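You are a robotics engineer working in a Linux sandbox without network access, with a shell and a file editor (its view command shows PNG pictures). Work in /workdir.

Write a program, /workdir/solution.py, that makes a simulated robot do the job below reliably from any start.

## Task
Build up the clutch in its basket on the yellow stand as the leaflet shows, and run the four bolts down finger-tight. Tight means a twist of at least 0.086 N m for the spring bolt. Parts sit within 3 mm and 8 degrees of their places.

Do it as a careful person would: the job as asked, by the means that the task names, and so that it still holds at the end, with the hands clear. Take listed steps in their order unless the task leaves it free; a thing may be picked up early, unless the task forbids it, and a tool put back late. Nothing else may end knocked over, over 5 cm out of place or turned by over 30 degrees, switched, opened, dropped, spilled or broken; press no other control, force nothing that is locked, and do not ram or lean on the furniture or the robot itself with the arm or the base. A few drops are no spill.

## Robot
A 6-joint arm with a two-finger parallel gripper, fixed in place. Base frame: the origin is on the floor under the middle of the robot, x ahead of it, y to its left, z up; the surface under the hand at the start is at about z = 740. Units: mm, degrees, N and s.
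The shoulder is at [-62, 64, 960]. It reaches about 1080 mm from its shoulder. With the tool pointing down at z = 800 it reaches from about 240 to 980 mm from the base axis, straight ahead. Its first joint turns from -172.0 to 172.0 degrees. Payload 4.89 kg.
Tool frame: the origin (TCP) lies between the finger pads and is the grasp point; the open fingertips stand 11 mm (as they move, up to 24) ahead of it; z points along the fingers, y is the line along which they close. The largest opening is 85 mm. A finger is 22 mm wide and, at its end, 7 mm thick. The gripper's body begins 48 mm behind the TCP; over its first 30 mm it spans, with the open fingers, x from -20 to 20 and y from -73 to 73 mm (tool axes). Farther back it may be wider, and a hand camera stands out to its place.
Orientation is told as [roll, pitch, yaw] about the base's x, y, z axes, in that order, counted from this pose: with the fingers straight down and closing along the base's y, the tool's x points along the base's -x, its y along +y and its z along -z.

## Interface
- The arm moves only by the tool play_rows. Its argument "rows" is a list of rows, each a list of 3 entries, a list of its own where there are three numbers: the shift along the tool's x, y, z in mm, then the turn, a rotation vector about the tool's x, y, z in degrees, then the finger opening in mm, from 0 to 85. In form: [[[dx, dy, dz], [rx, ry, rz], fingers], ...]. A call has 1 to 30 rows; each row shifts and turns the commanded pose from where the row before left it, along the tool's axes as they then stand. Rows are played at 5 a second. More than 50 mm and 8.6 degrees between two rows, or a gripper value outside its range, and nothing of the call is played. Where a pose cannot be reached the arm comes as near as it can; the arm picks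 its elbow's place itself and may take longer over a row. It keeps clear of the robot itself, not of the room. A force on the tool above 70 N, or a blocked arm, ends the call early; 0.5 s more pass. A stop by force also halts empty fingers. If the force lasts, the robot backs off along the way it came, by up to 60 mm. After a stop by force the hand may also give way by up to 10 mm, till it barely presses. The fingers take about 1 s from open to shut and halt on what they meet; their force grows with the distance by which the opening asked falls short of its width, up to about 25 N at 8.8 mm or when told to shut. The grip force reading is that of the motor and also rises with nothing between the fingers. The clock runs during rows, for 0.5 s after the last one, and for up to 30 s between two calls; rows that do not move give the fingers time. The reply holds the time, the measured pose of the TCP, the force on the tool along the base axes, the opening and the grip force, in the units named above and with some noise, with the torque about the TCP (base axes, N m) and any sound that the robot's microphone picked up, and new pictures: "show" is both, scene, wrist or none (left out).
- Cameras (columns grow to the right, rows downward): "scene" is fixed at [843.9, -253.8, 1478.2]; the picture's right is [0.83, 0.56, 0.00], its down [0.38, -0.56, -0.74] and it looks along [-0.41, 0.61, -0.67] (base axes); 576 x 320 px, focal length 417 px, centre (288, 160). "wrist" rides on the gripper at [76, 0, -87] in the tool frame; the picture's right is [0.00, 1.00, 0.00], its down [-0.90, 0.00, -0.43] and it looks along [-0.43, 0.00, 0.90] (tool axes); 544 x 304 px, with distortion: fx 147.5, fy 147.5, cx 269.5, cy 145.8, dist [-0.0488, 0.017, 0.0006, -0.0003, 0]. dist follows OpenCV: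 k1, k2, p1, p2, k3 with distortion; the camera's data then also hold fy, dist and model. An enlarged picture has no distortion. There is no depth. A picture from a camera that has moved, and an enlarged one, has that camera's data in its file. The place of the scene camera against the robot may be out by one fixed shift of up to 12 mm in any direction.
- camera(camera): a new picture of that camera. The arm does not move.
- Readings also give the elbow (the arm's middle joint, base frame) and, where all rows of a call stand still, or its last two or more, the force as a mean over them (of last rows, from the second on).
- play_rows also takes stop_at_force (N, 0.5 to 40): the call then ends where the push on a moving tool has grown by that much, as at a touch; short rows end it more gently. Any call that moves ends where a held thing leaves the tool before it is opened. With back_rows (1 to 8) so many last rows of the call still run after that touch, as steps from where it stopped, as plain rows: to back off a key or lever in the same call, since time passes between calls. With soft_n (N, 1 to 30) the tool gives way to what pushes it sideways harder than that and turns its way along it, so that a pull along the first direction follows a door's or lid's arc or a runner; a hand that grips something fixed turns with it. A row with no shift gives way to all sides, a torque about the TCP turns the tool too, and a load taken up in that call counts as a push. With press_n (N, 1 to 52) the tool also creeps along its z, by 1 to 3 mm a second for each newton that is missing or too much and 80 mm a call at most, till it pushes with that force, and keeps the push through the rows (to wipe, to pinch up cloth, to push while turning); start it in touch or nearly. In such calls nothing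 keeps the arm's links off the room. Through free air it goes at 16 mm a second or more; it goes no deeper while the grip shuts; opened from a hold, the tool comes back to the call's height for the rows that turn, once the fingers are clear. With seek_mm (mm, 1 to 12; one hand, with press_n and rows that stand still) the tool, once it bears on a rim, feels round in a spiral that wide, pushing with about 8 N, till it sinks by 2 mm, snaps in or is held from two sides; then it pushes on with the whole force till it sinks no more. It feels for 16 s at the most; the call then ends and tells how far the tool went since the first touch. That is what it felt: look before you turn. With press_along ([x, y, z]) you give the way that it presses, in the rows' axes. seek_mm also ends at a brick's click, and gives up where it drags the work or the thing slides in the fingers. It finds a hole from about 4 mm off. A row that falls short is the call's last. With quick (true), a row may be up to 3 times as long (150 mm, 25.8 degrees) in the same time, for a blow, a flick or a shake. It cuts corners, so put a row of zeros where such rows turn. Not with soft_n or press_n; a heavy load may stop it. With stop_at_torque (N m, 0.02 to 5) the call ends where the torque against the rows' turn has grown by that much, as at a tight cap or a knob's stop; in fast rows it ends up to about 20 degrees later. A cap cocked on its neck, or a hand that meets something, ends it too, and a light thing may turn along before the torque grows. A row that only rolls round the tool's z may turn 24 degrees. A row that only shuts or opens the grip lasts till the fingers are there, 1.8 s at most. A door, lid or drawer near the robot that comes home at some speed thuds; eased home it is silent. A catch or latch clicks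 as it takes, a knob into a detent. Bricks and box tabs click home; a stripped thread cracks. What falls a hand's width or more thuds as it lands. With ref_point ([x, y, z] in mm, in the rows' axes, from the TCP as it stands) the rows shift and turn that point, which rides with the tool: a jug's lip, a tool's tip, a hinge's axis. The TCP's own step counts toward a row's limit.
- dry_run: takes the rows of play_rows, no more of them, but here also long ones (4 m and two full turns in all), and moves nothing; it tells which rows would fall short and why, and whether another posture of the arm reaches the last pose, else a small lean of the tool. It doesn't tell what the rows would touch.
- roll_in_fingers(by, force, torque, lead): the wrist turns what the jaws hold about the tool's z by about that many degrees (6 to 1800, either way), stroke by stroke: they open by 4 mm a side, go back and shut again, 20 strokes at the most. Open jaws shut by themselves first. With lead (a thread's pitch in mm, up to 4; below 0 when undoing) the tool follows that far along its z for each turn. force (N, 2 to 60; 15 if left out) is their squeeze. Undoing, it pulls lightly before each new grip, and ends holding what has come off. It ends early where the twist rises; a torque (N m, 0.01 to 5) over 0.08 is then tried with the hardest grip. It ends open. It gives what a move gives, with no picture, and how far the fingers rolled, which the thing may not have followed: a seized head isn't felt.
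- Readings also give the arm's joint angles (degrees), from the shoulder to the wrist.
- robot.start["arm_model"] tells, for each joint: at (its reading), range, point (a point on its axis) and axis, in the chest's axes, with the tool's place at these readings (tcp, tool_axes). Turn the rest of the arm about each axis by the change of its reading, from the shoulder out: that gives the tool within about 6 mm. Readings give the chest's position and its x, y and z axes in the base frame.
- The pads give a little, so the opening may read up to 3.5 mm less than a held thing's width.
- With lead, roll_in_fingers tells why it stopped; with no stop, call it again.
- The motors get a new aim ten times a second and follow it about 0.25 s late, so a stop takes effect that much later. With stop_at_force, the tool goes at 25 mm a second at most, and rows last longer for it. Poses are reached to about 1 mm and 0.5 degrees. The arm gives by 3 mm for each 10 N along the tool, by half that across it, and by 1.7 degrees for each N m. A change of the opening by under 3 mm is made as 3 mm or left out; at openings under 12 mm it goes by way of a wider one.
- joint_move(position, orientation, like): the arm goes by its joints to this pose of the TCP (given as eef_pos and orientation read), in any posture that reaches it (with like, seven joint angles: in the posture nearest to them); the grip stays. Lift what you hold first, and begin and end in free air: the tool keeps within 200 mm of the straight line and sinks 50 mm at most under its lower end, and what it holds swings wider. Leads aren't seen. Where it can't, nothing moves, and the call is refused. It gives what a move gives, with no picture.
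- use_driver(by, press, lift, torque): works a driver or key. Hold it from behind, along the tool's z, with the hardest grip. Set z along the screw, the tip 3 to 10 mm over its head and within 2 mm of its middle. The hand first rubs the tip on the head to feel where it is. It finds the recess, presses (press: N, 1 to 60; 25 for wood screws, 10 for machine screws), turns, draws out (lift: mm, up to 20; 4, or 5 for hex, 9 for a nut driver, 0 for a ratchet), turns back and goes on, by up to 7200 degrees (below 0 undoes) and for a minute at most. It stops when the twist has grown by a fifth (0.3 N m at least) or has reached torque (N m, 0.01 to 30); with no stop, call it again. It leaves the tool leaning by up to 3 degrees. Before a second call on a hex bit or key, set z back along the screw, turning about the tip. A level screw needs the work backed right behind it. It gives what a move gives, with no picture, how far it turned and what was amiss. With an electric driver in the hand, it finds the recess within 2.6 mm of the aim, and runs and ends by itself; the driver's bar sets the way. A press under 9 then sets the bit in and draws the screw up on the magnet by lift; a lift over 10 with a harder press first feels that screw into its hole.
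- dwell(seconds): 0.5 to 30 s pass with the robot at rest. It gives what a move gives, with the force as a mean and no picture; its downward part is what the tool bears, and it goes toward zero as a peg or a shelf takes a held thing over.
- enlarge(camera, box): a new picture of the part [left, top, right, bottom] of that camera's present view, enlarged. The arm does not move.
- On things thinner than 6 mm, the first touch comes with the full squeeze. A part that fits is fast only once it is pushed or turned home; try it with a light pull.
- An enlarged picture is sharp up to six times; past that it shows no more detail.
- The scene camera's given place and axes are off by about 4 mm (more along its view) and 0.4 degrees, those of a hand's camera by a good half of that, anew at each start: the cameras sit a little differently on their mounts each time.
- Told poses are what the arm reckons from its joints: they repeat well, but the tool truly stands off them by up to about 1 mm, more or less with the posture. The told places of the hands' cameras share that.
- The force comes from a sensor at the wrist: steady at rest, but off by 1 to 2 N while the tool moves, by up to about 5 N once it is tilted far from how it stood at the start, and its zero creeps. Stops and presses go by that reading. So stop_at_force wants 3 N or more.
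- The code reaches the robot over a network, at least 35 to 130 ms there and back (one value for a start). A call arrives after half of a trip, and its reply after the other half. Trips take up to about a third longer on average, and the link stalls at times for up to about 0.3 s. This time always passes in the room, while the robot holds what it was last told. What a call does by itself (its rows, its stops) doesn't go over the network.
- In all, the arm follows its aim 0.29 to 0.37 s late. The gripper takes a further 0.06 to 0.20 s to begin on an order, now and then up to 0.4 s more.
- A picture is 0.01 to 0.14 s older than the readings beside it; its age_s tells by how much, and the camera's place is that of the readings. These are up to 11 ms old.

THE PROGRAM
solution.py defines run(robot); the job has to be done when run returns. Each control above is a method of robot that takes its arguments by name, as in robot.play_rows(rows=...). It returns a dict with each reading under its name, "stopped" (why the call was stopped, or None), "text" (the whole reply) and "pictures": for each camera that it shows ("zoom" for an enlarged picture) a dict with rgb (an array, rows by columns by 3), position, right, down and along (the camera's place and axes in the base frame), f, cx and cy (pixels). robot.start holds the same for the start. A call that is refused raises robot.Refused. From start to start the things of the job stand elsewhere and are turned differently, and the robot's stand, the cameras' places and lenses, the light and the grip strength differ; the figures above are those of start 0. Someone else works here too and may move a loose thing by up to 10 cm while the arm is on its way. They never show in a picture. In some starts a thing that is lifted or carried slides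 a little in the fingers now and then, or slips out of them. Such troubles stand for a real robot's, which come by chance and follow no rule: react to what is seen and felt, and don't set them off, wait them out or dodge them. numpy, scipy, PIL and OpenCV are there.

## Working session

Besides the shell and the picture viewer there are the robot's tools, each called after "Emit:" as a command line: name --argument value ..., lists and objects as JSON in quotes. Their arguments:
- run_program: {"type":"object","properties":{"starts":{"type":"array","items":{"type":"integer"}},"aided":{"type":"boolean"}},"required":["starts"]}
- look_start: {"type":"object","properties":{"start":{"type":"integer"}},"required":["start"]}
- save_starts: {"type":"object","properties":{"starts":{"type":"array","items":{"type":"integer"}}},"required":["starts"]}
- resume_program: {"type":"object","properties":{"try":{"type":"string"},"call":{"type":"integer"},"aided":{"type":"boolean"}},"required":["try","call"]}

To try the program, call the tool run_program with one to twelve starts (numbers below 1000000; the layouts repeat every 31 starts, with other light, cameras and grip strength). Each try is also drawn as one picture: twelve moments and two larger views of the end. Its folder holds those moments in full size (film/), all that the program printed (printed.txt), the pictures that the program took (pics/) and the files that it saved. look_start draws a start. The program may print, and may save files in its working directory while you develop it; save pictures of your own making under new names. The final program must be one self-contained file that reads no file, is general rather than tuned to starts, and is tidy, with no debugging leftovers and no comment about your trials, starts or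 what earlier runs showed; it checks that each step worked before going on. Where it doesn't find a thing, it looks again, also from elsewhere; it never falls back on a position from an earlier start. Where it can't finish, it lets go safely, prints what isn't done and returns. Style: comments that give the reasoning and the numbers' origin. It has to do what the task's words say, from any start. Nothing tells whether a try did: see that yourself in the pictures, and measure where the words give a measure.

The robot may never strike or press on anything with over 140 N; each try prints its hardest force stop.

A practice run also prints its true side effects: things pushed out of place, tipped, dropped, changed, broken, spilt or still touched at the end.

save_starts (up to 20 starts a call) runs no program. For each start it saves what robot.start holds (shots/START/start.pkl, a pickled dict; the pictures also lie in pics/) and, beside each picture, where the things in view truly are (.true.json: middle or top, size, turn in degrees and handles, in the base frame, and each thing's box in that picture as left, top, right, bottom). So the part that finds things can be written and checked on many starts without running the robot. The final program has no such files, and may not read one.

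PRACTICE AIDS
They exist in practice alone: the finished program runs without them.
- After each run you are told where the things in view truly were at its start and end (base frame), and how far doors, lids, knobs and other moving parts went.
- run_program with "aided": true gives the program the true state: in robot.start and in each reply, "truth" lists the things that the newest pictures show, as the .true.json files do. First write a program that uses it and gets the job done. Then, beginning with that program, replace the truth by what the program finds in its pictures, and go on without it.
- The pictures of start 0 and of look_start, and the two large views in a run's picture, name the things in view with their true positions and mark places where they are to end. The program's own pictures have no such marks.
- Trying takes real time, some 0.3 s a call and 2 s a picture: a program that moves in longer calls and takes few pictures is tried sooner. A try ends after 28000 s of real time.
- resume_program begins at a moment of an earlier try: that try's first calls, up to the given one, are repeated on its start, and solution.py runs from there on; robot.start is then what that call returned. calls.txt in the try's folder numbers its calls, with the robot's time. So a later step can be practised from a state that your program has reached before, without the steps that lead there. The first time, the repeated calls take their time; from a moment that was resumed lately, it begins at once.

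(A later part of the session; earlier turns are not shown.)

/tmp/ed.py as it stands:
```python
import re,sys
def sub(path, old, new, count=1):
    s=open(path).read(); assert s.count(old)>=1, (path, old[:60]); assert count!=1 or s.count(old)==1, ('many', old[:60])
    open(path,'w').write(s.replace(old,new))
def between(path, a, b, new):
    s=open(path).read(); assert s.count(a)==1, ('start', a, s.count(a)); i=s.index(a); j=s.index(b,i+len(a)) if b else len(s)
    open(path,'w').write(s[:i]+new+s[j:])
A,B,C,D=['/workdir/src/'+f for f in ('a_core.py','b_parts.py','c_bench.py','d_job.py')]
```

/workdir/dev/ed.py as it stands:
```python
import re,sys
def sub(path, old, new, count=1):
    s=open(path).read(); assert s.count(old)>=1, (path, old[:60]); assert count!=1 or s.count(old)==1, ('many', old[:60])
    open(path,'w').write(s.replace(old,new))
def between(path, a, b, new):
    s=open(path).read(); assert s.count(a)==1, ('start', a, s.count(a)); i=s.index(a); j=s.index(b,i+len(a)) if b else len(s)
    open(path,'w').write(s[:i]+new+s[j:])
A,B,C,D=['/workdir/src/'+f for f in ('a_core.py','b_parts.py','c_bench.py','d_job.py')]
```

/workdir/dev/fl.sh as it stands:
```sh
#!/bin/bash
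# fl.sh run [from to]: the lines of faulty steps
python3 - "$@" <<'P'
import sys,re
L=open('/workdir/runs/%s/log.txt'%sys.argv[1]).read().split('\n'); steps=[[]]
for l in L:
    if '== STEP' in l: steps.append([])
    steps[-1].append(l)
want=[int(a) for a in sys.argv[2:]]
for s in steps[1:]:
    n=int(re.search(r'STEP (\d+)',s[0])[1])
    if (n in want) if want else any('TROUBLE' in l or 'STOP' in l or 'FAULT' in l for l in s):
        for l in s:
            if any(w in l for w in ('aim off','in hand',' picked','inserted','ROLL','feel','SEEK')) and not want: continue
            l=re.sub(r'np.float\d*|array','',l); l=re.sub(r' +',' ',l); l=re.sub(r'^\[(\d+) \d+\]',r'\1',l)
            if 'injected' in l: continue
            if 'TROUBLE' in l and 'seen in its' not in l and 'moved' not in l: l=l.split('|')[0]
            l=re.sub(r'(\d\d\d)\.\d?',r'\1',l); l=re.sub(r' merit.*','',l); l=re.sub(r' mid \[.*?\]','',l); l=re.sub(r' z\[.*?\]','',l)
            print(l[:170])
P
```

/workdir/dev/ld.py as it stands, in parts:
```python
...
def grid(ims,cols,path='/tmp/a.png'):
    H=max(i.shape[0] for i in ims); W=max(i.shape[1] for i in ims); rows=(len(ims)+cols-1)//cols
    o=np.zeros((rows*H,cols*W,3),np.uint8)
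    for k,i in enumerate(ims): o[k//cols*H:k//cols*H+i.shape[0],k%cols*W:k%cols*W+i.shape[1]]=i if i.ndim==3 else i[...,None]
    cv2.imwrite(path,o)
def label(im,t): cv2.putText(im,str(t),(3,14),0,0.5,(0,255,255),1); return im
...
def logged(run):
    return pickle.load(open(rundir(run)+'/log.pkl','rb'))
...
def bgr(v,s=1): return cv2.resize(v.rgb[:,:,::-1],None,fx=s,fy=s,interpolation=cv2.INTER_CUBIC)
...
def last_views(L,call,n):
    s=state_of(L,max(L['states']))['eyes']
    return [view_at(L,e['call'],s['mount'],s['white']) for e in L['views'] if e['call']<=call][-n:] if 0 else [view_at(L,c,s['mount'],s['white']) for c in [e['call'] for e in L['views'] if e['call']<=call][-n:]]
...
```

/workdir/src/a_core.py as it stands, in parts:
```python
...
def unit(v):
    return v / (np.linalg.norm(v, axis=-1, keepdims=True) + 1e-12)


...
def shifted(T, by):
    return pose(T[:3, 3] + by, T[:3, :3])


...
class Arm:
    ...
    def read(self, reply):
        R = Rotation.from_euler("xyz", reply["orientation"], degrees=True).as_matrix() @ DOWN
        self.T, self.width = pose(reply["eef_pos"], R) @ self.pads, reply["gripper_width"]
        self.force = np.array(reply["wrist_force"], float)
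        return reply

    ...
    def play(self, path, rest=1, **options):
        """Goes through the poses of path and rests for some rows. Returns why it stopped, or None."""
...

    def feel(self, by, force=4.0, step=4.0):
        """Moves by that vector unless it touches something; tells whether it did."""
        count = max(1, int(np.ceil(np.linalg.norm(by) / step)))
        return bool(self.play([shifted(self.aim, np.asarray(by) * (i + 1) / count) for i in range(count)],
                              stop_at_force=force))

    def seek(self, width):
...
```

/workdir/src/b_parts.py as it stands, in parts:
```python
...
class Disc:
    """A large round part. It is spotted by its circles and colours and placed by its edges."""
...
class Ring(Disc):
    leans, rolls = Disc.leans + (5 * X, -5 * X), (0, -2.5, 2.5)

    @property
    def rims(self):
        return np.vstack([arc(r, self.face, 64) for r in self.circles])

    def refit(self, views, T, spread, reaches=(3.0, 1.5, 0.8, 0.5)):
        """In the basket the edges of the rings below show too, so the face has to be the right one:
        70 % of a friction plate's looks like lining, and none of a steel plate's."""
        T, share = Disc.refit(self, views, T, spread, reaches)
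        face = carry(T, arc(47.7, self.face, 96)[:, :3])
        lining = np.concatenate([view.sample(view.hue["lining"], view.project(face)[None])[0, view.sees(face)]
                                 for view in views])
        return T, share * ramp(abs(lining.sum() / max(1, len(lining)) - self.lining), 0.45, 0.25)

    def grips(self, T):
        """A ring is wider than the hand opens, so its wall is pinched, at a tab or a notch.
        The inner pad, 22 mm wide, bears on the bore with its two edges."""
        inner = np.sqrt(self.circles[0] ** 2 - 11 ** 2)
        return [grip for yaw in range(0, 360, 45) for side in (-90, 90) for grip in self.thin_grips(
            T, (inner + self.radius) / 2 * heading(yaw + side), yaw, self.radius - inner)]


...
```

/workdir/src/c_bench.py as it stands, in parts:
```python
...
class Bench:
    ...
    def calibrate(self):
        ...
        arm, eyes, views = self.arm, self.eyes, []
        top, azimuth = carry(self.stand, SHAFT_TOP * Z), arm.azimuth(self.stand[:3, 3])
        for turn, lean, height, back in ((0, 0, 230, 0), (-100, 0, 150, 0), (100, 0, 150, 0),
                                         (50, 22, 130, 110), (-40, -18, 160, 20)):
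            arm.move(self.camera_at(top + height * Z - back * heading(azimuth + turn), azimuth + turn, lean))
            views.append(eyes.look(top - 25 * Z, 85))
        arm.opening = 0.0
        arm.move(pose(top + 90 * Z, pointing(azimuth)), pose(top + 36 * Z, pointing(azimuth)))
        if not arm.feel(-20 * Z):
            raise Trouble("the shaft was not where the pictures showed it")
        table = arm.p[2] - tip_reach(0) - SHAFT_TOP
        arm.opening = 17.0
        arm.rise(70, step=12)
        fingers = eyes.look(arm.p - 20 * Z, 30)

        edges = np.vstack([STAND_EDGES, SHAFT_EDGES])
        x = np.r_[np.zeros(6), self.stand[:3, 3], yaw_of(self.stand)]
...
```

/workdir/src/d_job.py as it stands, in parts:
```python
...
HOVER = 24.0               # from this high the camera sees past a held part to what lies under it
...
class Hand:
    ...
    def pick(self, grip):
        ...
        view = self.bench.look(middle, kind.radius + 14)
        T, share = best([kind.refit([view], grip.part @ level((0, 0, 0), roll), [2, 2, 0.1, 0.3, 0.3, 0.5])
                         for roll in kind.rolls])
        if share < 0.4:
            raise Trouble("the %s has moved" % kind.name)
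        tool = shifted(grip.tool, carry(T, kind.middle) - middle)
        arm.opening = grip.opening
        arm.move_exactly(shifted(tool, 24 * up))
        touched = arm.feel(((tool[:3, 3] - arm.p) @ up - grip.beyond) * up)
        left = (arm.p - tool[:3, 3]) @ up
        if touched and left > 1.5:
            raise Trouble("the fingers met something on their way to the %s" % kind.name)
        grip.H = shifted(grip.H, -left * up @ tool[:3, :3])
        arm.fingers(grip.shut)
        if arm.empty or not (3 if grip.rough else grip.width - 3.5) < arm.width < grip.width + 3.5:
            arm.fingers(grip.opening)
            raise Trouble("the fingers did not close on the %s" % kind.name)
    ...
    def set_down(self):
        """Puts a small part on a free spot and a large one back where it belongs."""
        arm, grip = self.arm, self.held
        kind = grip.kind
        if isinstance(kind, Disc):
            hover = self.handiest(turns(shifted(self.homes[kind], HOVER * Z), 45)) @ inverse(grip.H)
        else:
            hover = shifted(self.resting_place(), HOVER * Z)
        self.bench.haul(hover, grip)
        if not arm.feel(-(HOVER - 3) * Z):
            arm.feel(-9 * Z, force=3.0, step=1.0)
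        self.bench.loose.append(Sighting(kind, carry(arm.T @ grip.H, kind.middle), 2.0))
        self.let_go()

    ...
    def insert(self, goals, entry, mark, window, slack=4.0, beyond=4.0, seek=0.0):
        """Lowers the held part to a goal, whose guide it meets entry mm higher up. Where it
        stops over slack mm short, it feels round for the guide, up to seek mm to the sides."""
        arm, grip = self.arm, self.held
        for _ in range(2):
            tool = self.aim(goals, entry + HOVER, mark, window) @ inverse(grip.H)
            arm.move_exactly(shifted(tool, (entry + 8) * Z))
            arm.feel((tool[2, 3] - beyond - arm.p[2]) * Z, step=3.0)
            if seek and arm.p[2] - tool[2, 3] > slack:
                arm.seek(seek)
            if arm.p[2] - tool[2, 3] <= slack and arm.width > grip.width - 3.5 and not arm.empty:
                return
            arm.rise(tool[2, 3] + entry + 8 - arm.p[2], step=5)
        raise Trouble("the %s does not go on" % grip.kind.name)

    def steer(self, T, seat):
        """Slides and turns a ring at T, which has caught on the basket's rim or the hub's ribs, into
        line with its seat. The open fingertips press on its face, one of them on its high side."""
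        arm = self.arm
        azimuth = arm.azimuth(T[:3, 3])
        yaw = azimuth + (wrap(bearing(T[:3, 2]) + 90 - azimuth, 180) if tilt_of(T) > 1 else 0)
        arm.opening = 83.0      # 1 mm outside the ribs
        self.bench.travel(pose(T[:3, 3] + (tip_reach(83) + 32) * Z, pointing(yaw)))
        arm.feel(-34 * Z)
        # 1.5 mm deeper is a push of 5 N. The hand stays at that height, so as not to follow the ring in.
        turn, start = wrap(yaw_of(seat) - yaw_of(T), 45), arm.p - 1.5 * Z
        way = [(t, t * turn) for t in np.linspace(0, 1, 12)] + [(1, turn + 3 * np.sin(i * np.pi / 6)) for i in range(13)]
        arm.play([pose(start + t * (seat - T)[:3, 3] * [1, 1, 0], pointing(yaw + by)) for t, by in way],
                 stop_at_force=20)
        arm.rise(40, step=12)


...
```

Emit:
run_program --starts '[31,33,37,39,40,42,43,46,48,49]' --aided true

```text
start 31: the program ran to its end; ended at 1749 s after 574 calls; force stops 0; side effects: none; picture: runs/024_start31/film.png
truly, at the start (base frame, mm): clutch basket middle [420.0, 370.0, 766.0], turned 0.0 degrees; thrust washer middle [173.0, 319.0, 758.0], turned -1.0 degrees; clutch hub middle [281.0, 187.0, 772.0], turned -67.0 degrees; friction plate middle [96.0, 246.0, 758.0], turned -1.0 degrees; steel plate middle [757.0, 265.0, 758.0], turned 0.0 degrees; friction plate middle [99.0, 396.0, 758.0], turned -1.0 degrees; steel plate middle [757.0, 415.0, 758.0], turned 0.0 degrees; friction plate middle [249.0, 392.0, 758.0], turned -1.0 degrees; pressure plate middle [629.0, 400.0, 760.0], turned -83.0 degrees; lifter pin middle [665.0, 222.0, 760.0], turned 164.0 degrees; clutch spring middle [639.0, 314.0, 761.0], turned 112.0 degrees; clutch spring middle [470.0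, 260.0, 752.0], turned 59.0 degrees; clutch spring middle [464.0, 491.0, 752.0], turned 99.0 degrees; clutch spring middle [680.0, 166.0, 748.0], turned -172.0 degrees; spring bolt middle [655.0, 265.0, 764.0], turned 0.0 degrees; spring bolt middle [607.0, 313.0, 764.0], turned 0.0 degrees
truly, at the end (base frame, mm): clutch basket middle [420.0, 370.0, 766.0], turned 0.0 degrees; friction plate middle [420.0, 370.0, 783.0], turned 0.0 degrees; friction plate middle [420.0, 370.0, 778.0], turned -90.0 degrees; pressure plate middle [419.0, 370.0, 796.0], turned -90.0 degrees; lifter pin middle [419.0, 370.0, 806.0], turned 144.0 degrees; clutch spring middle [438.0, 352.0, 805.0], turned 24.0 degrees; clutch spring middle [402.0, 388.0, 805.0], turned 0.0 degrees; clutch spring middle [401.0, 351.0, 805.0], turned 90.0 degrees; clutch spring middle [438.0, 388.0, 805.0], turned 134.0 degrees; spring bolt middle [401.0, 351.0, 816.0], turned 37.0 degrees; spring bolt middle [438.0, 388.0, 816.0], turned 70.0 degrees; spring bolt middle [438.0, 351.0, 816.0], turned 49.0 degrees; spring bolt middle [402.0, 388.0, 816.0], turned 112.0 degrees; leaflet middle [436.0, 652.0, 873.0], turned -12.0 degrees; parts board middle [682.0, 340.0, 752.0], turned 0.0 degrees; parts board middle [173.0, 319.0, 750.0], turned -1.0 degrees
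Trying again: the spring has moved.

start 33: the program ran to its end; ended at 1796 s after 601 calls; force stops 0; side effects: none; picture: runs/024_start33/film.png
truly, at the start (base frame, mm): clutch basket middle [416.0, 506.0, 766.0], turned -88.0 degrees; thrust washer middle [158.0, 440.0, 758.0], turned 0.0 degrees; clutch hub middle [293.0, 318.0, 772.0], turned 4.0 degrees; friction plate middle [83.0, 365.0, 758.0], turned 0.0 degrees; steel plate middle [757.0, 365.0, 758.0], turned 0.0 degrees; friction plate middle [83.0, 515.0, 758.0], turned 0.0 degrees; steel plate middle [757.0, 515.0, 758.0], turned 0.0 degrees; friction plate middle [233.0, 515.0, 758.0], turned 0.0 degrees; pressure plate middle [607.0, 515.0, 760.0], turned 0.0 degrees; lifter pin middle [662.0, 294.0, 760.0], turned 80.0 degrees; clutch spring middle [659.0, 332.0, 761.0], turned 135.0 degrees; clutch spring middle [533.0, 280.0, 752.0], turned -112.0 degrees; clutch spring middle [388.0, 360.0, 752.0], turned -59.0 degrees; clutch spring middle [623.0, 281.0, 752.0], turned -11.0 degrees; spring bolt middle [655.0, 365.0, 764.0], turned 0.0 degrees; spring bolt middle [607.0, 413.0, 764.0], turned 0.0 degrees
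truly, at the end (base frame, mm): clutch basket middle [416.0, 506.0, 766.0], turned -88.0 degrees; friction plate middle [416.0, 506.0, 783.0], turned -87.0 degrees; pressure plate middle [415.0, 506.0, 796.0], turned 3.0 degrees; lifter pin middle [415.0, 506.0, 806.0], turned 65.0 degrees; clutch spring middle [397.0, 486.0, 805.0], turned 138.0 degrees; clutch spring middle [397.0, 523.0, 805.0], turned 167.0 degrees; clutch spring middle [432.0, 525.0, 805.0], turned -42.0 degrees; clutch spring middle [435.0, 488.0, 805.0], turned 4.0 degrees; spring bolt middle [435.0, 488.0, 816.0], turned -55.0 degrees; spring bolt middle [433.0, 525.0, 816.0], turned 20.0 degrees; spring bolt middle [398.0, 487.0, 816.0], turned 177.0 degrees; spring bolt middle [396.0, 523.0, 816.0], turned -56.0 degrees; leaflet middle [425.0, 735.0, 873.0], turned 5.0 degrees; parts board middle [158.0, 440.0, 750.0], turned 0.0 degrees; parts board middle [682.0, 440.0, 752.0], turned 0.0 degrees
Trying again: the part slipped out of the fingers.
Trying again: the part slipped out of the fingers.
Trying again: the pressure plate has moved.

start 37: the program ran to its end; ended at 1893 s after 645 calls; force stops 0; side effects: none; picture: runs/024_start37/film.png
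truly, at the start (base frame, mm): clutch basket middle [407.0, 365.0, 766.0], turned 1.0 degrees; thrust washer middle [158.0, 340.0, 758.0], turned 0.0 degrees; clutch hub middle [242.0, 226.0, 772.0], turned 136.0 degrees; friction plate middle [83.0, 265.0, 758.0], turned 0.0 degrees; steel plate middle [757.0, 265.0, 758.0], turned 0.0 degrees; friction plate middle [83.0, 415.0, 758.0], turned 0.0 degrees; steel plate middle [757.0, 415.0, 758.0], turned 0.0 degrees; friction plate middle [233.0, 415.0, 758.0], turned 0.0 degrees; pressure plate middle [607.0, 415.0, 760.0], turned 0.0 degrees; lifter pin middle [595.0, 301.0, 760.0], turned -4.0 degrees; clutch spring middle [628.0, 316.0, 761.0], turned -110.0 degrees; clutch spring middle [472.0, 252.0, 752.0], turned -166.0 degrees; clutch spring middle [448.0, 478.0, 752.0], turned -3.0 degrees; clutch spring middle [644.0, 170.0, 748.0], turned -17.0 degrees; spring bolt middle [663.0, 282.0, 759.0], turned 122.0 degrees; spring bolt middle [779.0, 186.0, 750.0], turned 164.0 degrees
truly, at the end (base frame, mm): clutch basket middle [407.0, 364.0, 766.0], turned 1.0 degrees; friction plate middle [407.0, 364.0, 783.0], turned 1.0 degrees; pressure plate middle [407.0, 364.0, 796.0], turned 1.0 degrees; lifter pin middle [407.0, 363.0, 806.0], turned -53.0 degrees; clutch spring middle [425.0, 346.0, 805.0], turned 129.0 degrees; clutch spring middle [388.0, 382.0, 805.0], turned 135.0 degrees; clutch spring middle [389.0, 345.0, 805.0], turned -1.0 degrees; clutch spring middle [425.0, 383.0, 805.0], turned -90.0 degrees; spring bolt middle [425.0, 383.0, 816.0], turned -113.0 degrees; spring bolt middle [388.0, 382.0, 816.0], turned -112.0 degrees; spring bolt middle [425.0, 346.0, 816.0], turned -55.0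 degrees; spring bolt middle [388.0, 346.0, 816.0], turned -128.0 degrees; leaflet middle [447.0, 648.0, 873.0], turned 10.0 degrees; parts board middle [158.0, 340.0, 750.0], turned 0.0 degrees; parts board middle [682.0, 340.0, 752.0], turned 0.0 degrees
Trying again: the spring has moved.

start 39: the program ran to its end; ended at 1960 s after 673 calls; force stops 0; side effects: none; picture: runs/024_start39/film.png
truly, at the start (base frame, mm): clutch basket middle [46.0, 633.0, 766.0], turned 46.0 degrees; thrust washer middle [-123.0, 417.0, 758.0], turned 37.0 degrees; clutch hub middle [21.0, 409.0, 772.0], turned -43.0 degrees; friction plate middle [-138.0, 312.0, 758.0], turned 37.0 degrees; steel plate middle [356.0, 789.0, 758.0], turned 35.0 degrees; friction plate middle [-228.0, 432.0, 758.0], turned 37.0 degrees; steel plate middle [269.0, 911.0, 758.0], turned 35.0 degrees; friction plate middle [-108.0, 522.0, 758.0], turned 37.0 degrees; pressure plate middle [171.0, 832.0, 760.0], turned 38.0 degrees; lifter pin middle [254.0, 693.0, 756.0], turned -56.0 degrees; clutch spring middle [429.0, 850.0, 748.0], turned -56.0 degrees; clutch spring middle [150.0, 564.0, 752.0], turned 80.0 degrees; clutch spring middle [133.0, 522.0, 752.0], turned 107.0 degrees; clutch spring middle [329.0, 696.0, 761.0], turned 68.0 degrees; spring bolt middle [259.0, 752.0, 759.0], turned 180.0 degrees; spring bolt middle [321.0, 636.0, 750.0], turned 170.0 degrees
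truly, at the end (base frame, mm): clutch basket middle [46.0, 633.0, 766.0], turned 46.0 degrees; friction plate middle [46.0, 633.0, 778.0], turned -43.0 degrees; friction plate middle [46.0, 634.0, 783.0], turned -43.0 degrees; pressure plate middle [45.0, 633.0, 796.0], turned 46.0 degrees; lifter pin middle [45.0, 633.0, 806.0], turned -141.0 degrees; clutch spring middle [45.0, 659.0, 805.0], turned 26.0 degrees; clutch spring middle [46.0, 608.0, 805.0], turned 103.0 degrees; clutch spring middle [71.0, 634.0, 805.0], turned 12.0 degrees; clutch spring middle [20.0, 633.0, 805.0], turned -1.0 degrees; spring bolt middle [46.0, 659.0, 816.0], turned -64.0 degrees; spring bolt middle [46.0, 607.0, 816.0], turned 96.0 degrees; spring bolt middle [72.0, 634.0, 816.0], turned -7.0 degrees; spring bolt middle [20.0, 633.0, 816.0], turned 166.0 degrees; leaflet middle [-162.0, 819.0, 873.0], turned 48.0 degrees; parts board middle [251.0, 807.0, 752.0], turned 35.0 degrees; parts board middle [-123.0, 417.0, 750.0], turned 37.0 degrees
Trying again: the spring has moved.

start 40: the program ran to its end; ended at 2070 s after 743 calls; force stops 1, the hardest at 70 N; side effects: none; picture: runs/024_start40/film.png
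truly, at the start (base frame, mm): clutch basket middle [425.0, 386.0, 766.0], turned 0.0 degrees; thrust washer middle [163.0, 320.0, 758.0], turned 2.0 degrees; clutch hub middle [268.0, 206.0, 772.0], turned 120.0 degrees; friction plate middle [90.0, 243.0, 758.0], turned 2.0 degrees; steel plate middle [767.0, 240.0, 758.0], turned 1.0 degrees; friction plate middle [86.0, 392.0, 758.0], turned 2.0 degrees; steel plate middle [765.0, 390.0, 758.0], turned 1.0 degrees; friction plate middle [236.0, 397.0, 758.0], turned 2.0 degrees; pressure plate middle [615.0, 388.0, 760.0], turned 1.0 degrees; lifter pin middle [627.0, 215.0, 756.0], turned 35.0 degrees; clutch spring middle [856.0, 255.0, 748.0], turned -76.0 degrees; clutch spring middle [472.0, 276.0, 752.0], turned 166.0 degrees; clutch spring middle [392.0, 224.0, 752.0], turned 157.0 degrees; clutch spring middle [859.0, 445.0, 748.0], turned -87.0 degrees; spring bolt middle [642.0, 296.0, 759.0], turned -43.0 degrees; spring bolt middle [804.0, 490.0, 748.0], turned 126.0 degrees
truly, at the end (base frame, mm): clutch basket middle [425.0, 386.0, 766.0], turned 0.0 degrees; friction plate middle [425.0, 386.0, 783.0], turned 0.0 degrees; friction plate middle [424.0, 386.0, 778.0], turned -90.0 degrees; pressure plate middle [424.0, 386.0, 796.0], turned 0.0 degrees; lifter pin middle [425.0, 386.0, 806.0], turned -105.0 degrees; clutch spring middle [443.0, 404.0, 805.0], turned -14.0 degrees; clutch spring middle [407.0, 405.0, 805.0], turned 103.0 degrees; clutch spring middle [443.0, 368.0, 805.0], turned -178.0 degrees; clutch spring middle [406.0, 367.0, 805.0], turned 48.0 degrees; spring bolt middle [443.0, 404.0, 816.0], turned -89.0 degrees; spring bolt middle [443.0, 368.0, 816.0], turned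 -154.0 degrees; spring bolt middle [406.0, 405.0, 816.0], turned -167.0 degrees; spring bolt middle [406.0, 368.0, 816.0], turned -118.0 degrees; leaflet middle [434.0, 627.0, 873.0], turned -7.0 degrees; parts board middle [691.0, 314.0, 752.0], turned 1.0 degrees; parts board middle [163.0, 320.0, 750.0], turned 2.0 degrees
Trying again: the part slipped out of the fingers.
Trying again: the pressure plate has moved.
Trying again: the part slipped out of the fingers.

start 42: the program ran to its end; ended at 1955 s after 694 calls; force stops 0; side effects: none; picture: runs/024_start42/film.png
truly, at the start (base frame, mm): clutch basket middle [415.0, 464.0, 766.0], turned 6.0 degrees; thrust washer middle [150.0, 437.0, 758.0], turned 2.0 degrees; clutch hub middle [233.0, 311.0, 772.0], turned 25.0 degrees; friction plate middle [78.0, 359.0, 758.0], turned 2.0 degrees; steel plate middle [760.0, 375.0, 758.0], turned 1.0 degrees; friction plate middle [72.0, 509.0, 758.0], turned 2.0 degrees; steel plate middle [758.0, 525.0, 758.0], turned 1.0 degrees; friction plate middle [222.0, 515.0, 758.0], turned 2.0 degrees; pressure plate middle [622.0, 516.0, 760.0], turned 89.0 degrees; lifter pin middle [839.0, 420.0, 751.0], turned 26.0 degrees; clutch spring middle [734.0, 277.0, 748.0], turned -154.0 degrees; clutch spring middle [442.0, 612.0, 752.0], turned -13.0 degrees; clutch spring middle [512.0, 514.0, 748.0], turned -176.0 degrees; clutch spring middle [611.0, 283.0, 752.0], turned -60.0 degrees; spring bolt middle [633.0, 365.0, 759.0], turned -29.0 degrees; spring bolt middle [686.0, 366.0, 759.0], turned -63.0 degrees
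truly, at the end (base frame, mm): clutch basket middle [415.0, 464.0, 766.0], turned 6.0 degrees; friction plate middle [415.0, 464.0, 778.0], turned -84.0 degrees; friction plate middle [414.0, 464.0, 783.0], turned -84.0 degrees; pressure plate middle [415.0, 464.0, 796.0], turned 97.0 degrees; lifter pin middle [415.0, 464.0, 806.0], turned 18.0 degrees; clutch spring middle [431.0, 485.0, 805.0], turned 155.0 degrees; clutch spring middle [394.0, 480.0, 805.0], turned -97.0 degrees; clutch spring middle [435.0, 449.0, 805.0], turned 118.0 degrees; clutch spring middle [399.0, 444.0, 805.0], turned -55.0 degrees; spring bolt middle [431.0, 485.0, 816.0], turned -123.0 degrees; spring bolt middle [395.0, 481.0, 816.0], turned 50.0 degrees; spring bolt middle [398.0, 444.0, 816.0], turned -11.0 degrees; spring bolt middle [435.0, 448.0, 816.0], turned 153.0 degrees; leaflet middle [395.0, 757.0, 873.0], turned -3.0 degrees; parts board middle [684.0, 449.0, 752.0], turned 1.0 degrees; parts board middle [150.0, 437.0, 750.0], turned 2.0 degrees
Trying again: the spring has moved.
Trying again: the fingers met something on their way to the bolt.

start 43: the program ran to its end; ended at 1880 s after 615 calls; force stops 0; side effects: none; picture: runs/024_start43/film.png
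truly, at the start (base frame, mm): clutch basket middle [57.0, 602.0, 766.0], turned 148.0 degrees; thrust washer middle [-120.0, 398.0, 758.0], turned 45.0 degrees; clutch hub middle [-14.0, 398.0, 772.0], turned 45.0 degrees; friction plate middle [-120.0, 292.0, 758.0], turned 45.0 degrees; steel plate middle [342.0, 810.0, 758.0], turned 48.0 degrees; friction plate middle [-226.0, 398.0, 758.0], turned 45.0 degrees; steel plate middle [232.0, 911.0, 758.0], turned 48.0 degrees; friction plate middle [-120.0, 504.0, 758.0], turned 45.0 degrees; pressure plate middle [151.0, 787.0, 760.0], turned 140.0 degrees; lifter pin middle [329.0, 707.0, 760.0], turned 179.0 degrees; clutch spring middle [401.0, 878.0, 748.0], turned -50.0 degrees; clutch spring middle [196.0, 564.0, 752.0], turned 126.0 degrees; clutch spring middle [270.0, 599.0, 748.0], turned -117.0 degrees; clutch spring middle [401.0, 738.0, 748.0], turned 40.0 degrees; spring bolt middle [274.0, 735.0, 764.0], turned 48.0 degrees; spring bolt middle [206.0, 732.0, 764.0], turned 48.0 degrees
truly, at the end (base frame, mm): clutch basket middle [57.0, 602.0, 766.0], turned 148.0 degrees; friction plate middle [57.0, 602.0, 778.0], turned -32.0 degrees; friction plate middle [57.0, 602.0, 783.0], turned -32.0 degrees; pressure plate middle [57.0, 603.0, 796.0], turned 148.0 degrees; lifter pin middle [57.0, 603.0, 806.0], turned -178.0 degrees; clutch spring middle [32.0, 597.0, 805.0], turned 57.0 degrees; clutch spring middle [63.0, 577.0, 805.0], turned 160.0 degrees; clutch spring middle [51.0, 627.0, 805.0], turned 103.0 degrees; clutch spring middle [82.0, 607.0, 805.0], turned -26.0 degrees; spring bolt middle [32.0, 596.0, 816.0], turned -3.0 degrees; spring bolt middle [82.0, 608.0, 816.0],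 turned -67.0 degrees; spring bolt middle [63.0, 577.0, 816.0], turned -128.0 degrees; spring bolt middle [51.0, 627.0, 816.0], turned 125.0 degrees; parts board middle [236.0, 805.0, 752.0], turned 48.0 degrees; leaflet middle [-185.0, 849.0, 873.0], turned 50.0 degrees; parts board middle [-120.0, 398.0, 750.0], turned 45.0 degrees
Trying again: no bolt is where one was seen.

start 46: the program ran to its end; ended at 2257 s after 712 calls; force stops 0; side effects: none; picture: runs/024_start46/film.png
truly, at the start (base frame, mm): clutch basket middle [379.0, 412.0, 766.0], turned 2.0 degrees; thrust washer middle [94.0, 385.0, 758.0], turned 3.0 degrees; clutch hub middle [200.0, 304.0, 772.0], turned -111.0 degrees; friction plate middle [23.0, 306.0, 758.0], turned 3.0 degrees; steel plate middle [707.0, 315.0, 758.0], turned 0.0 degrees; friction plate middle [15.0, 456.0, 758.0], turned 3.0 degrees; steel plate middle [707.0, 465.0, 758.0], turned 0.0 degrees; friction plate middle [165.0, 464.0, 758.0], turned 3.0 degrees; pressure plate middle [557.0, 465.0, 760.0], turned 0.0 degrees; lifter pin middle [786.0, 444.0, 751.0], turned -105.0 degrees; clutch spring middle [613.0, 384.0, 761.0], turned -32.0 degrees; clutch spring middle [503.0, 250.0, 761.0], turned -173.0 degrees; clutch spring middle [493.0, 294.0, 761.0], turned 57.0 degrees; clutch spring middle [556.0, 283.0, 761.0], turned -49.0 degrees; spring bolt middle [605.0, 315.0, 764.0], turned 0.0 degrees; spring bolt middle [749.0, 237.0, 751.0], turned -90.0 degrees
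truly, at the end (base frame, mm): clutch basket middle [379.0, 412.0, 766.0], turned 2.0 degrees; friction plate middle [379.0, 412.0, 783.0], turned -88.0 degrees; pressure plate middle [379.0, 411.0, 796.0], turned 3.0 degrees; lifter pin middle [379.0, 411.0, 806.0], turned -125.0 degrees; clutch spring middle [396.0, 431.0, 805.0], turned -14.0 degrees; clutch spring middle [362.0, 392.0, 805.0], turned -175.0 degrees; clutch spring middle [359.0, 429.0, 805.0], turned -37.0 degrees; clutch spring middle [398.0, 395.0, 805.0], turned -179.0 degrees; spring bolt middle [397.0, 431.0, 816.0], turned 21.0 degrees; spring bolt middle [361.0, 392.0, 816.0], turned -135.0 degrees; spring bolt middle [360.0, 429.0, 816.0], turned -73.0 degrees; spring bolt middle [398.0, 394.0, 816.0], turned 121.0 degrees; leaflet middle [337.0, 675.0, 873.0], turned 4.0 degrees; parts board middle [632.0, 390.0, 752.0], turned 0.0 degrees; parts board middle [94.0, 385.0, 750.0], turned 3.0 degrees
Trying again: the part slipped out of the fingers.
Trying again: the part slipped out of the fingers.
Trying again: the steel plate is not seen in its place.
Trying again: the steel plate is not seen in its place.
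Trying again: no steel plate is where one was seen.
Trying again: the part slipped out of the fingers.

start 48: the program ran to its end; ended at 1928 s after 605 calls; force stops 0; side effects: none; picture: runs/024_start48/film.png
truly, at the start (base frame, mm): clutch basket middle [-16.0, 674.0, 766.0], turned 34.0 degrees; thrust washer middle [-129.0, 423.0, 758.0], turned 45.0 degrees; clutch hub middle [63.0, 455.0, 771.0], turned 51.0 degrees; friction plate middle [-129.0, 317.0, 758.0], turned 45.0 degrees; steel plate middle [348.0, 793.0, 758.0], turned 45.0 degrees; friction plate middle [-235.0, 423.0, 758.0], turned 45.0 degrees; steel plate middle [242.0, 899.0, 758.0], turned 45.0 degrees; friction plate middle [-129.0, 529.0, 758.0], turned 45.0 degrees; pressure plate middle [136.0, 793.0, 760.0], turned 45.0 degrees; lifter pin middle [273.0, 702.0, 760.0], turned 133.0 degrees; clutch spring middle [394.0, 701.0, 748.0], turned -127.0 degrees; clutch spring middle [96.0, 565.0, 752.0], turned -165.0 degrees; clutch spring middle [186.0, 589.0, 752.0], turned -152.0 degrees; clutch spring middle [220.0, 762.0, 761.0], turned 153.0 degrees; spring bolt middle [291.0, 736.0, 759.0], turned -99.0 degrees; spring bolt middle [208.0, 721.0, 764.0], turned 45.0 degrees
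truly, at the end (base frame, mm): clutch basket middle [-16.0, 674.0, 766.0], turned 34.0 degrees; friction plate middle [-17.0, 674.0, 783.0], turned 34.0 degrees; friction plate middle [-17.0, 674.0, 778.0], turned 34.0 degrees; pressure plate middle [-17.0, 674.0, 796.0], turned 124.0 degrees; lifter pin middle [-17.0, 674.0, 806.0], turned -175.0 degrees; clutch spring middle [-21.0, 649.0, 805.0], turned 170.0 degrees; clutch spring middle [-42.0, 679.0, 805.0], turned -70.0 degrees; clutch spring middle [-12.0, 699.0, 805.0], turned -136.0 degrees; clutch spring middle [8.0, 669.0, 805.0], turned -98.0 degrees; spring bolt middle [-42.0, 679.0, 816.0], turned -111.0 degrees; spring bolt middle [-12.0, 699.0, 816.0], turned 26.0 degrees; spring bolt middle [9.0, 669.0, 816.0], turned 155.0 degrees; spring bolt middle [-22.0, 648.0, 816.0], turned -151.0 degrees; leaflet middle [-195.0, 782.0, 873.0], turned 44.0 degrees; parts board middle [-129.0, 423.0, 750.0], turned 45.0 degrees; parts board middle [242.0, 793.0, 752.0], turned 45.0 degrees

start 49: the program ran to its end; ended at 1765 s after 573 calls; force stops 0; side effects: none; picture: runs/024_start49/film.png
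truly, at the start (base frame, mm): clutch basket middle [372.0, 377.0, 766.0], turned -6.0 degrees; thrust washer middle [108.0, 340.0, 758.0], turned 0.0 degrees; clutch hub middle [210.0, 212.0, 772.0], turned -16.0 degrees; friction plate middle [33.0, 265.0, 758.0], turned 0.0 degrees; steel plate middle [739.0, 270.0, 758.0], turned 6.0 degrees; friction plate middle [33.0, 415.0, 758.0], turned 0.0 degrees; steel plate middle [725.0, 420.0, 758.0], turned 6.0 degrees; friction plate middle [183.0, 415.0, 758.0], turned 0.0 degrees; pressure plate middle [575.0, 405.0, 760.0], turned 6.0 degrees; lifter pin middle [658.0, 257.0, 756.0], turned -64.0 degrees; clutch spring middle [633.0, 308.0, 761.0], turned 6.0 degrees; clutch spring middle [526.0, 210.0, 761.0], turned 107.0 degrees; clutch spring middle [344.0, 211.0, 752.0], turned 141.0 degrees; clutch spring middle [609.0, 258.0, 761.0], turned 151.0 degrees; spring bolt middle [718.0, 190.0, 751.0], turned -71.0 degrees; spring bolt middle [585.0, 304.0, 764.0], turned 6.0 degrees
truly, at the end (base frame, mm): clutch basket middle [372.0, 377.0, 766.0], turned -6.0 degrees; friction plate middle [372.0, 377.0, 783.0], turned 84.0 degrees; pressure plate middle [372.0, 377.0, 796.0], turned -6.0 degrees; lifter pin middle [372.0, 378.0, 806.0], turned 3.0 degrees; clutch spring middle [388.0, 358.0, 805.0], turned -54.0 degrees; clutch spring middle [392.0, 394.0, 805.0], turned 129.0 degrees; clutch spring middle [355.0, 397.0, 805.0], turned 77.0 degrees; clutch spring middle [352.0, 360.0, 805.0], turned -168.0 degrees; spring bolt middle [352.0, 361.0, 816.0], turned -135.0 degrees; spring bolt middle [392.0, 394.0, 816.0], turned 62.0 degrees; spring bolt middle [388.0, 357.0, 816.0], turned -125.0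 degrees; spring bolt middle [356.0, 397.0, 816.0], turned 176.0 degrees; leaflet middle [310.0, 631.0, 873.0], turned -5.0 degrees; parts board middle [108.0, 340.0, 750.0], turned 0.0 degrees; parts board middle [657.0, 338.0, 752.0], turned 6.0 degrees
```

```bash
cd /workdir; grep -B7 -A4 "STOPS" runs/024_start40/log.txt | cut -c1-210; echo; grep -B5 -A6 "met something" runs/024_start42/log.txt | grep -v survey | cut -c1-200; echo; dev/fl.sh 024_start46 | grep -v survey | cut -c1-130 | sed -n 1,45p
```

```text
[0 0] == STEP 0 find the stand cpu 0
[17 34] STOPS 1, the hardest at 70 N stopped in row 5: the force on the tool passed its limit at 70 N (the readings are from after the stop); the commanded pose is now the measured one
[17 34]    feel True went 11.4 of 20.0 [-0.3  0.9 -0.2]
[19 36] cal [425.7 388.  740.7] y-0.5 t0.0 [-1.06 -0.52  1.83  0.09  0.15  0.07] pads 1.86
[19 36] == STEP 1 find the parts cpu 2
[31 55] survey thru(165,320 0.96) hub(269,209 0.89) fric(236,399 0.97) fric(87,394 0.89) fric(91,241 0.81) stee(765,391 1.05) stee(767,239 0.84) pres(615,389 1.13) spri(862,444 0.93) spri(853,258 0.92) spri(393

[406 773]  confirmed spring [435.2 448.8 793.9] y52.3 t0.2 1.00 off [-0.8 -0.4  0.9] TRUE [435.0, 448.0, 805.0] y117.0 t180 z[793.0, 817.0]
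[406 773] == STEP 15 fit a bolt and run it down cpu 53
[412 782]  locate bolt [684. 365.] -> [693.  377.8 762.8] y53.7 t109.0 mid [686.2 367.8 758.7] 0.79 TRUE [686.0, 366.0, 759.0] y-63.0 t109 z[742.0, 775.0]
[412 782]  grip yaw 56 lean -0 w18.8 seat False merit -1.8 H [-17.3  -0.   17.2] askew 109
[418 797]    feel True went 19.9 of 23.0 [0.  0.1 0.4]
[418 797] TROUBLE the fingers met something on their way to the bolt | last best ('[692.7 378.  762.8] y166.3 t108.9', np.float64(0.91))
[438 829]  locate bolt [636. 368.] -> [622.9 360.  763.3] y31.3 t110.4 mid [633.1 366.2 758.9] 0.91 TRUE [633.0, 365.0, 759.0] y-29.0 t109 z[742.0, 775.0]
[438 829]  grip yaw 31 lean -0 w18.8 seat False merit -1.8 H [17.2  0.  16.9] askew 110
[444 843]  picked w18.8
[447 855]    feel True went 3.1 of 9.0 [ 0.  -2.3 -2.9]
[449 859]  set down [236.7 423.7 757.9] lean 42

55 == STEP 3 fit the hub cpu 9
61 locate hub [200 305] -> [198 304 748] y69.5 t0.3 0.78 TRUE [200, 304, 772] y-111 t0
61 grip yaw 24 lean -0 w63.0 seat True
68 STOPPED stopped in row 16: the held thing left the tool; the command [379, 411, 864] of 17 since pick 3.7
68 TROUBLE the part slipped out of the fingers 
77 widelocate hub [379 412] -> [378 411 767] y3.7 t0.2 0.83 TRUE [379, 412, 792] y-87.0 t0
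77 searched clutch hub (([379, 412, 772]), (0.83)) TRUE [379, 412, 792] y-87.0 t0
83 locate hub [379 412] -> [378 412 767] y3.2 t0.2 0.73 TRUE [379, 412, 792] y-87.0 t0
87 confirmed hub [378 412 768 ] y3.3 t0.2 0.86 off [-0. -0.4 0.1] TRUE [379, 412, 792] y-87.0 t0
125 == STEP 5 fit a steel plate cpu 21
131 locate steel plate [707 316] -> [705 315 757] y0.2 t0.2 0.97 TRUE [707, 315, 758] y0.0 t0
131 grip yaw -270 lean -0 w14.2 seat True
139 STOPPED stopped in row 10: the held thing left the tool; the command [512, 385, 828] of 21 since pick 2.8
139 TROUBLE the part slipped out of the fingers 
148 widelocate steel plate [379 412] -> [379 414 799] y42.5 t2.8 0.60 TRUE [599, 333, 765] y-33.0 t17
148 searched clutch steel plate (([379, 414, 801]), (0.6)) TRUE [599, 333, 765] y-33.0 t17
154 locate steel plate [379 414] -> [379 415 798] y-0.4 t2.6 0.56 TRUE [599, 333, 765] y-33.0 t17
158 steered from [379 415 798] y-0.4 t2.6 to [378 412 774] y3.3 t0.0 hand [378 411 845 ]
162 TROUBLE the steel plate is not seen in its place | last best ('[378 411 774] y2.5 t0.2', (0.0))
170 widelocate steel plate [379 412] -> [380 413 799] y35.1 t1.6 0.60 TRUE [599, 333, 765] y-33.0 t17
170 searched clutch steel plate (([380, 414, 802]), (0.6)) TRUE [599, 333, 765] y-33.0 t17
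176 locate steel plate [380 414] -> [385 413 793] y0.3 t3.5 0.56 TRUE [599, 333, 765] y-33.0 t17
180 steered from [385 413 793] y0.3 t3.5 to [378 412 774] y3.3 t0.0 hand [379 412 841 ]
184 TROUBLE the steel plate is not seen in its place | last best ('[378 411 774] y2.8 t0.5', (0.0))
192 widelocate steel plate [379 412] -> [379 413 799] y35.5 t1.8 0.60 TRUE [599, 333, 765] y-33.0 t17
192 searched clutch steel plate (([380, 414, 802]), (0.6)) TRUE [599, 333, 765] y-33.0 t17
198 locate steel plate [380 414] -> [391 418 783] y40.3 t5.0 0.52 TRUE [599, 333, 765] y-33.0 t17
198 TROUBLE no steel plate is where one was seen 
206 widelocate steel plate [379 412] -> [378 414 799] y42.7 t3.5 0.61 TRUE [599, 333, 765] y-33.0 t17
206 searched clutch steel plate None TRUE [599, 333, 765] y-33.0 t17
225 locate steel plate [706 466] -> [705 465 757] y0.2 t0.1 0.96 TRUE [707, 465, 758] y0.0 t0
225 grip yaw -270 lean -0 w14.2 seat True
244 confirmed steel plate [378 412 776] y3.6 t0.3 0.80 off [0. 0.9 1.5] TRUE [380, 413, 776] y-86.0 t0
602 == STEP 18 fit a bolt and run it down cpu 366
608 locate bolt [836 302] -> [844 318 755] y3.5 t112 0.71 TRUE [397, 432, 816] y22.0 t0
608 grip yaw 66 lean 10 w13.0 seat False
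617 STOPPED stopped in row 11: the held thing left the tool; the command [674, 400, 823] of 20 since pick 4.7
617 TROUBLE the part slipped out of the fingers 
638 locate bolt [727 371] -> [725 387 763] y36.0 t110 0.76 TRUE [397, 432, 816] y22.0 t0
638 grip yaw -265 lean 10 w13.0 seat False
650 set down [544 429 759] lean -36
656 locate bolt [544 429] -> [543 440 750] y6.4 t62.0 0.86 TRUE [397, 432, 816] y22.0 t0
656 grip yaw -93 lean -50 w13.0 seat True
675 confirmed bolt [397 394 809] y46.5 t0.9 0.93 off [-0.2 -0.3 0.5] TRUE [397, 431, 816] y21.0 t0
686 confirmed bolt [397 394 803] y91.9 t0.1 0.97 off [-0.5 -0.1 0.3] TRUE [397, 431, 816] y22.0 t0
```

```bash
cd /workdir; export OMP_NUM_THREADS=1; python3 - <<'P'
exec(open('/workdir/dev/ed.py').read())
sub(A,'''    def feel(self, by, force=4.0, step=4.0):
        """Moves by that vector unless it touches something; tells whether it did."""
        count = max(1, int(np.ceil(np.linalg.norm(by) / step)))
        return bool(self.play([shifted(self.aim, np.asarray(by) * (i + 1) / count) for i in range(count)],
                              stop_at_force=force))
''','''    def feel(self, by, gently=0.0, force=4.0):
        """Moves by that vector unless it touches something; tells whether it did. It goes at 17 mm/s,
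        but at 5 mm/s over the last millimetres that are to be done gently, where a touch is expected."""
        length = np.linalg.norm(by)
        left = np.r_[np.arange(length, gently, -3.4), np.arange(min(gently, length), 0, -1.0), 0][1:]
        return bool(self.play([shifted(self.aim, unit(by) * (length - d)) for d in left], stop_at_force=force))
''')
sub(C,"arm.feel(-20 * Z)","arm.feel(-20 * Z, gently=20)")
sub(D,"- grip.beyond) * up)","- grip.beyond) * up, gently=2 * grip.beyond)")
sub(D,"""        if not arm.feel(-(HOVER - 3) * Z):
            arm.feel(-9 * Z, force=3.0, step=1.0)
""","""        if not arm.feel(-(HOVER - 3) * Z):
            arm.feel(-9 * Z, gently=9, force=3.0)
""")
sub(D,"* Z, step=3.0)","* Z, gently=beyond + 3)")
sub(D,"arm.feel(-34 * Z)","arm.feel(-34 * Z, gently=10)")
sub(B,"""    leans, rolls = Disc.leans + (5 * X, -5 * X), (0, -2.5, 2.5)
""","""    leans, rolls = Disc.leans + (5 * X, -5 * X), (0, -2.5, 2.5)
    sure = 0.67      # the basket's rim and the hub's ribs together pass for 0.6 of a ring
""")
P
grep -n "feel(" src/*.py | cut -c1-140; dev/fl.sh 023_start14 18 19 | grep -v "survey\|aim off\|in hand\|feel" | cut -c1-130 | head -50
```

```text
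src/a_core.py:234:    def feel(self, by, gently=0.0, force=4.0):
src/c_bench.py:231:        if not arm.feel(-20 * Z, gently=20):
src/d_job.py:104:        touched = arm.feel(((tool[:3, 3] - arm.p) @ up - grip.beyond) * up, gently=2 * grip.beyond)
src/d_job.py:185:        if not arm.feel(-(HOVER - 3) * Z):
src/d_job.py:186:            arm.feel(-9 * Z, gently=9, force=3.0)
src/d_job.py:229:            arm.feel((tool[2, 3] - beyond - arm.p[2]) * Z, gently=beyond + 3)
src/d_job.py:245:        arm.feel(-34 * Z, gently=10)
src/d_job.py:415:        arm.feel(-14 * Z)
1173 == STEP 18 fit a bolt and run it down cpu 2641
1179 locate bolt [736 175] -> [723 170 754] y11.2 t110 0.75 TRUE [438, 389, 816] y143 t0
1179 grip yaw 11 lean -0 w6.0 seat False
1187 picked w5.6
1188 FAULT way bolt 4 of 17 [712 190 825]
1190 SOUND heard: thud, thud
1211 locate bolt [339 317] -> [339 308 765 ] y80.2 t177 0.08 TRUE [401, 389, 815] y113 t0
1211 TROUBLE no bolt is where one was seen 
1232 locate bolt [-13. 507] -> [ -9.8 505 751] y31.7 t101 0.11 TRUE [401, 389, 815] y113 t0
1232 TROUBLE no bolt is where one was seen 
1246 TROUBLE no bolt is in sight 
1254 searched clutch bolt None TRUE [438, 389, 816] y143 t0
1266 TROUBLE no bolt is in sight 
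1274 searched clutch bolt None TRUE [438, 389, 816] y143 t0
1286 TROUBLE no bolt is in sight 
1294 searched clutch bolt None TRUE [438, 389, 816] y143 t0
1312 locate bolt [-12. 507] -> [ -9.7 506 751 ] y-10.8 t103 0.09 TRUE [401, 389, 815] y113 t0
1312 TROUBLE no bolt is where one was seen 
1312 GAVE UP no bolt is where one was seen
1314 == STEP 19 fit the lifter pin cpu 2684
1332 locate lifter pin [611 263] -> [607 266 751] y5.7 t0.8 0.87 TRUE [607, 265, 762] y0.0 t0
1332 grip yaw 15 lean -0 w16.0 seat True
1340 picked w15.6
1341 FAULT way lifter pin 11 of 15 [440 358 877]
1352 searched clutch lifter pin (([416, 376, 808]), 0.65) TRUE [415, 378, 818] y99.0 t180
1358 locate lifter pin [416 376] -> [414 378 797 ] y-10.2 t2.6 0.61 TRUE [415, 378, 818] y99.0 t180
1358 TROUBLE there is no room to grip the lifter pin 
1366 searched clutch lifter pin (([426, 384, 772]), 0.34) TRUE [415, 378, 818] y99.0 t180
1372 locate lifter pin [426 384] -> [424 374 783] y-3.2 t19.4 0.35 TRUE [415, 378, 818] y99.0 t180
1372 TROUBLE no lifter pin is where one was seen 
1380 searched clutch lifter pin (([416, 376, 808]), 0.26) TRUE [415, 378, 818] y99.0 t180
1386 locate lifter pin [416 376] -> [413 378 796] y-0.9 t4.1 0.60 TRUE [415, 378, 818] y99.0 t180
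1386 TROUBLE there is no room to grip the lifter pin 
1394 searched clutch lifter pin None TRUE [415, 378, 818] y99.0 t180
1412 locate lifter pin [290 140] -> [297 127 778] y-1.3 t106 0.08 TRUE [415, 378, 818] y99.0 t180
1412 TROUBLE no lifter pin is where one was seen 
1432 locate lifter pin [604 261] -> [606 269 773] y137 t177 0.33 TRUE [415, 378, 818] y99.0 t180
1432 TROUBLE no lifter pin is where one was seen 
1452 locate lifter pin [449 452] -> [438 449 763] y-106 t178 0.09 TRUE [415, 378, 818] y99.0 t180
1452 TROUBLE no lifter pin is where one was seen 
1452 GAVE UP no lifter pin is where one was seen
1455 END
```

```bash
cd /workdir; export OMP_NUM_THREADS=1; for s in "020_start4 17" "020_start4 19" "020_start7 19" "020_start4 12"; do dev/fl.sh $s | grep -E "locate|TROUBLE|clutch" | sed -n 2,6p | cut -c1-120; echo; done; python3 - <<'P'
exec(open('dev/ld.py').read())
ims=[]
for run,call in (('023_start14',1358),('020_start1',710),('020_start1',1336),('020_start7',1022)):
    L=logged(run)
    for v in last_views(L,call,3)[::2]:
        im=bgr(v); ims.append(label(im[:,112:432].copy(),run[4:]+' %d'%call))
grid(ims,4)
P
```

```text
974 locate bolt [367 349] -> [358 344 750] y-7.0 t62.6 0.92 TRUE [562, 295, 816] y-131 t0
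995 searched clutch bolt (([571, 279, 802]), 0.6) TRUE [562, 295, 816] y-131 t0
1001 locate bolt [571 279] -> [563 266 794] y2.8 t63.3 0.59 TRUE [562, 295, 816] y-131 t0
1001 TROUBLE there is no room to grip the bolt 
1009 searched clutch bolt (([682, 384, 790]), 0.32) TRUE [562, 295, 816] y-131 t0

1201 TROUBLE no lifter pin is where one was seen 
1221 locate lifter pin [605 -46.] -> [604 -41.1 749] y-6.3 t0.6 0.91 TRUE [605, -42.0, 760] y109 t0
1242 searched clutch lifter pin (([681, 388, 766]), 0.54) TRUE [582, 291, 818] y162 t0
1248 locate lifter pin [681 388] -> [688 395 785] y0.5 t98.9 0.35 TRUE [582, 291, 818] y162 t0
1248 TROUBLE no lifter pin is where one was seen 

1234 searched clutch lifter pin (([383, 441, 802]), 0.64) TRUE [381, 444, 804] y-25.0 t118
1240 locate lifter pin [383 441] -> [374 452 809] y-11.8 t116 0.66 TRUE [381, 444, 804] y-25.0 t118
1240 TROUBLE there is no room to grip the lifter pin 
1248 searched clutch lifter pin (([383, 441, 802]), 0.65) TRUE [381, 444, 804] y-25.0 t118
1254 locate lifter pin [383 441] -> [374 452 808] y-5.4 t115 0.62 TRUE [381, 444, 804] y-25.0 t118

444 locate spring [367 350] -> [366 350 748] y-0.1 t0.1 0.99 TRUE [367, 349, 761] y119 t0
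464 searched clutch spring (([573, 390, 826]), 0.33) TRUE [614, 290, 805] y-5.0 t0
470 locate spring [573 390] -> [560 409 853 ] y10.5 t147 0.08 TRUE [594, 439, 748] y-70.0 t90
470 TROUBLE no spring is where one was seen 
478 searched clutch spring (([600, 385, 808]), 0.33) TRUE [614, 290, 805] y-5.0 t0
```

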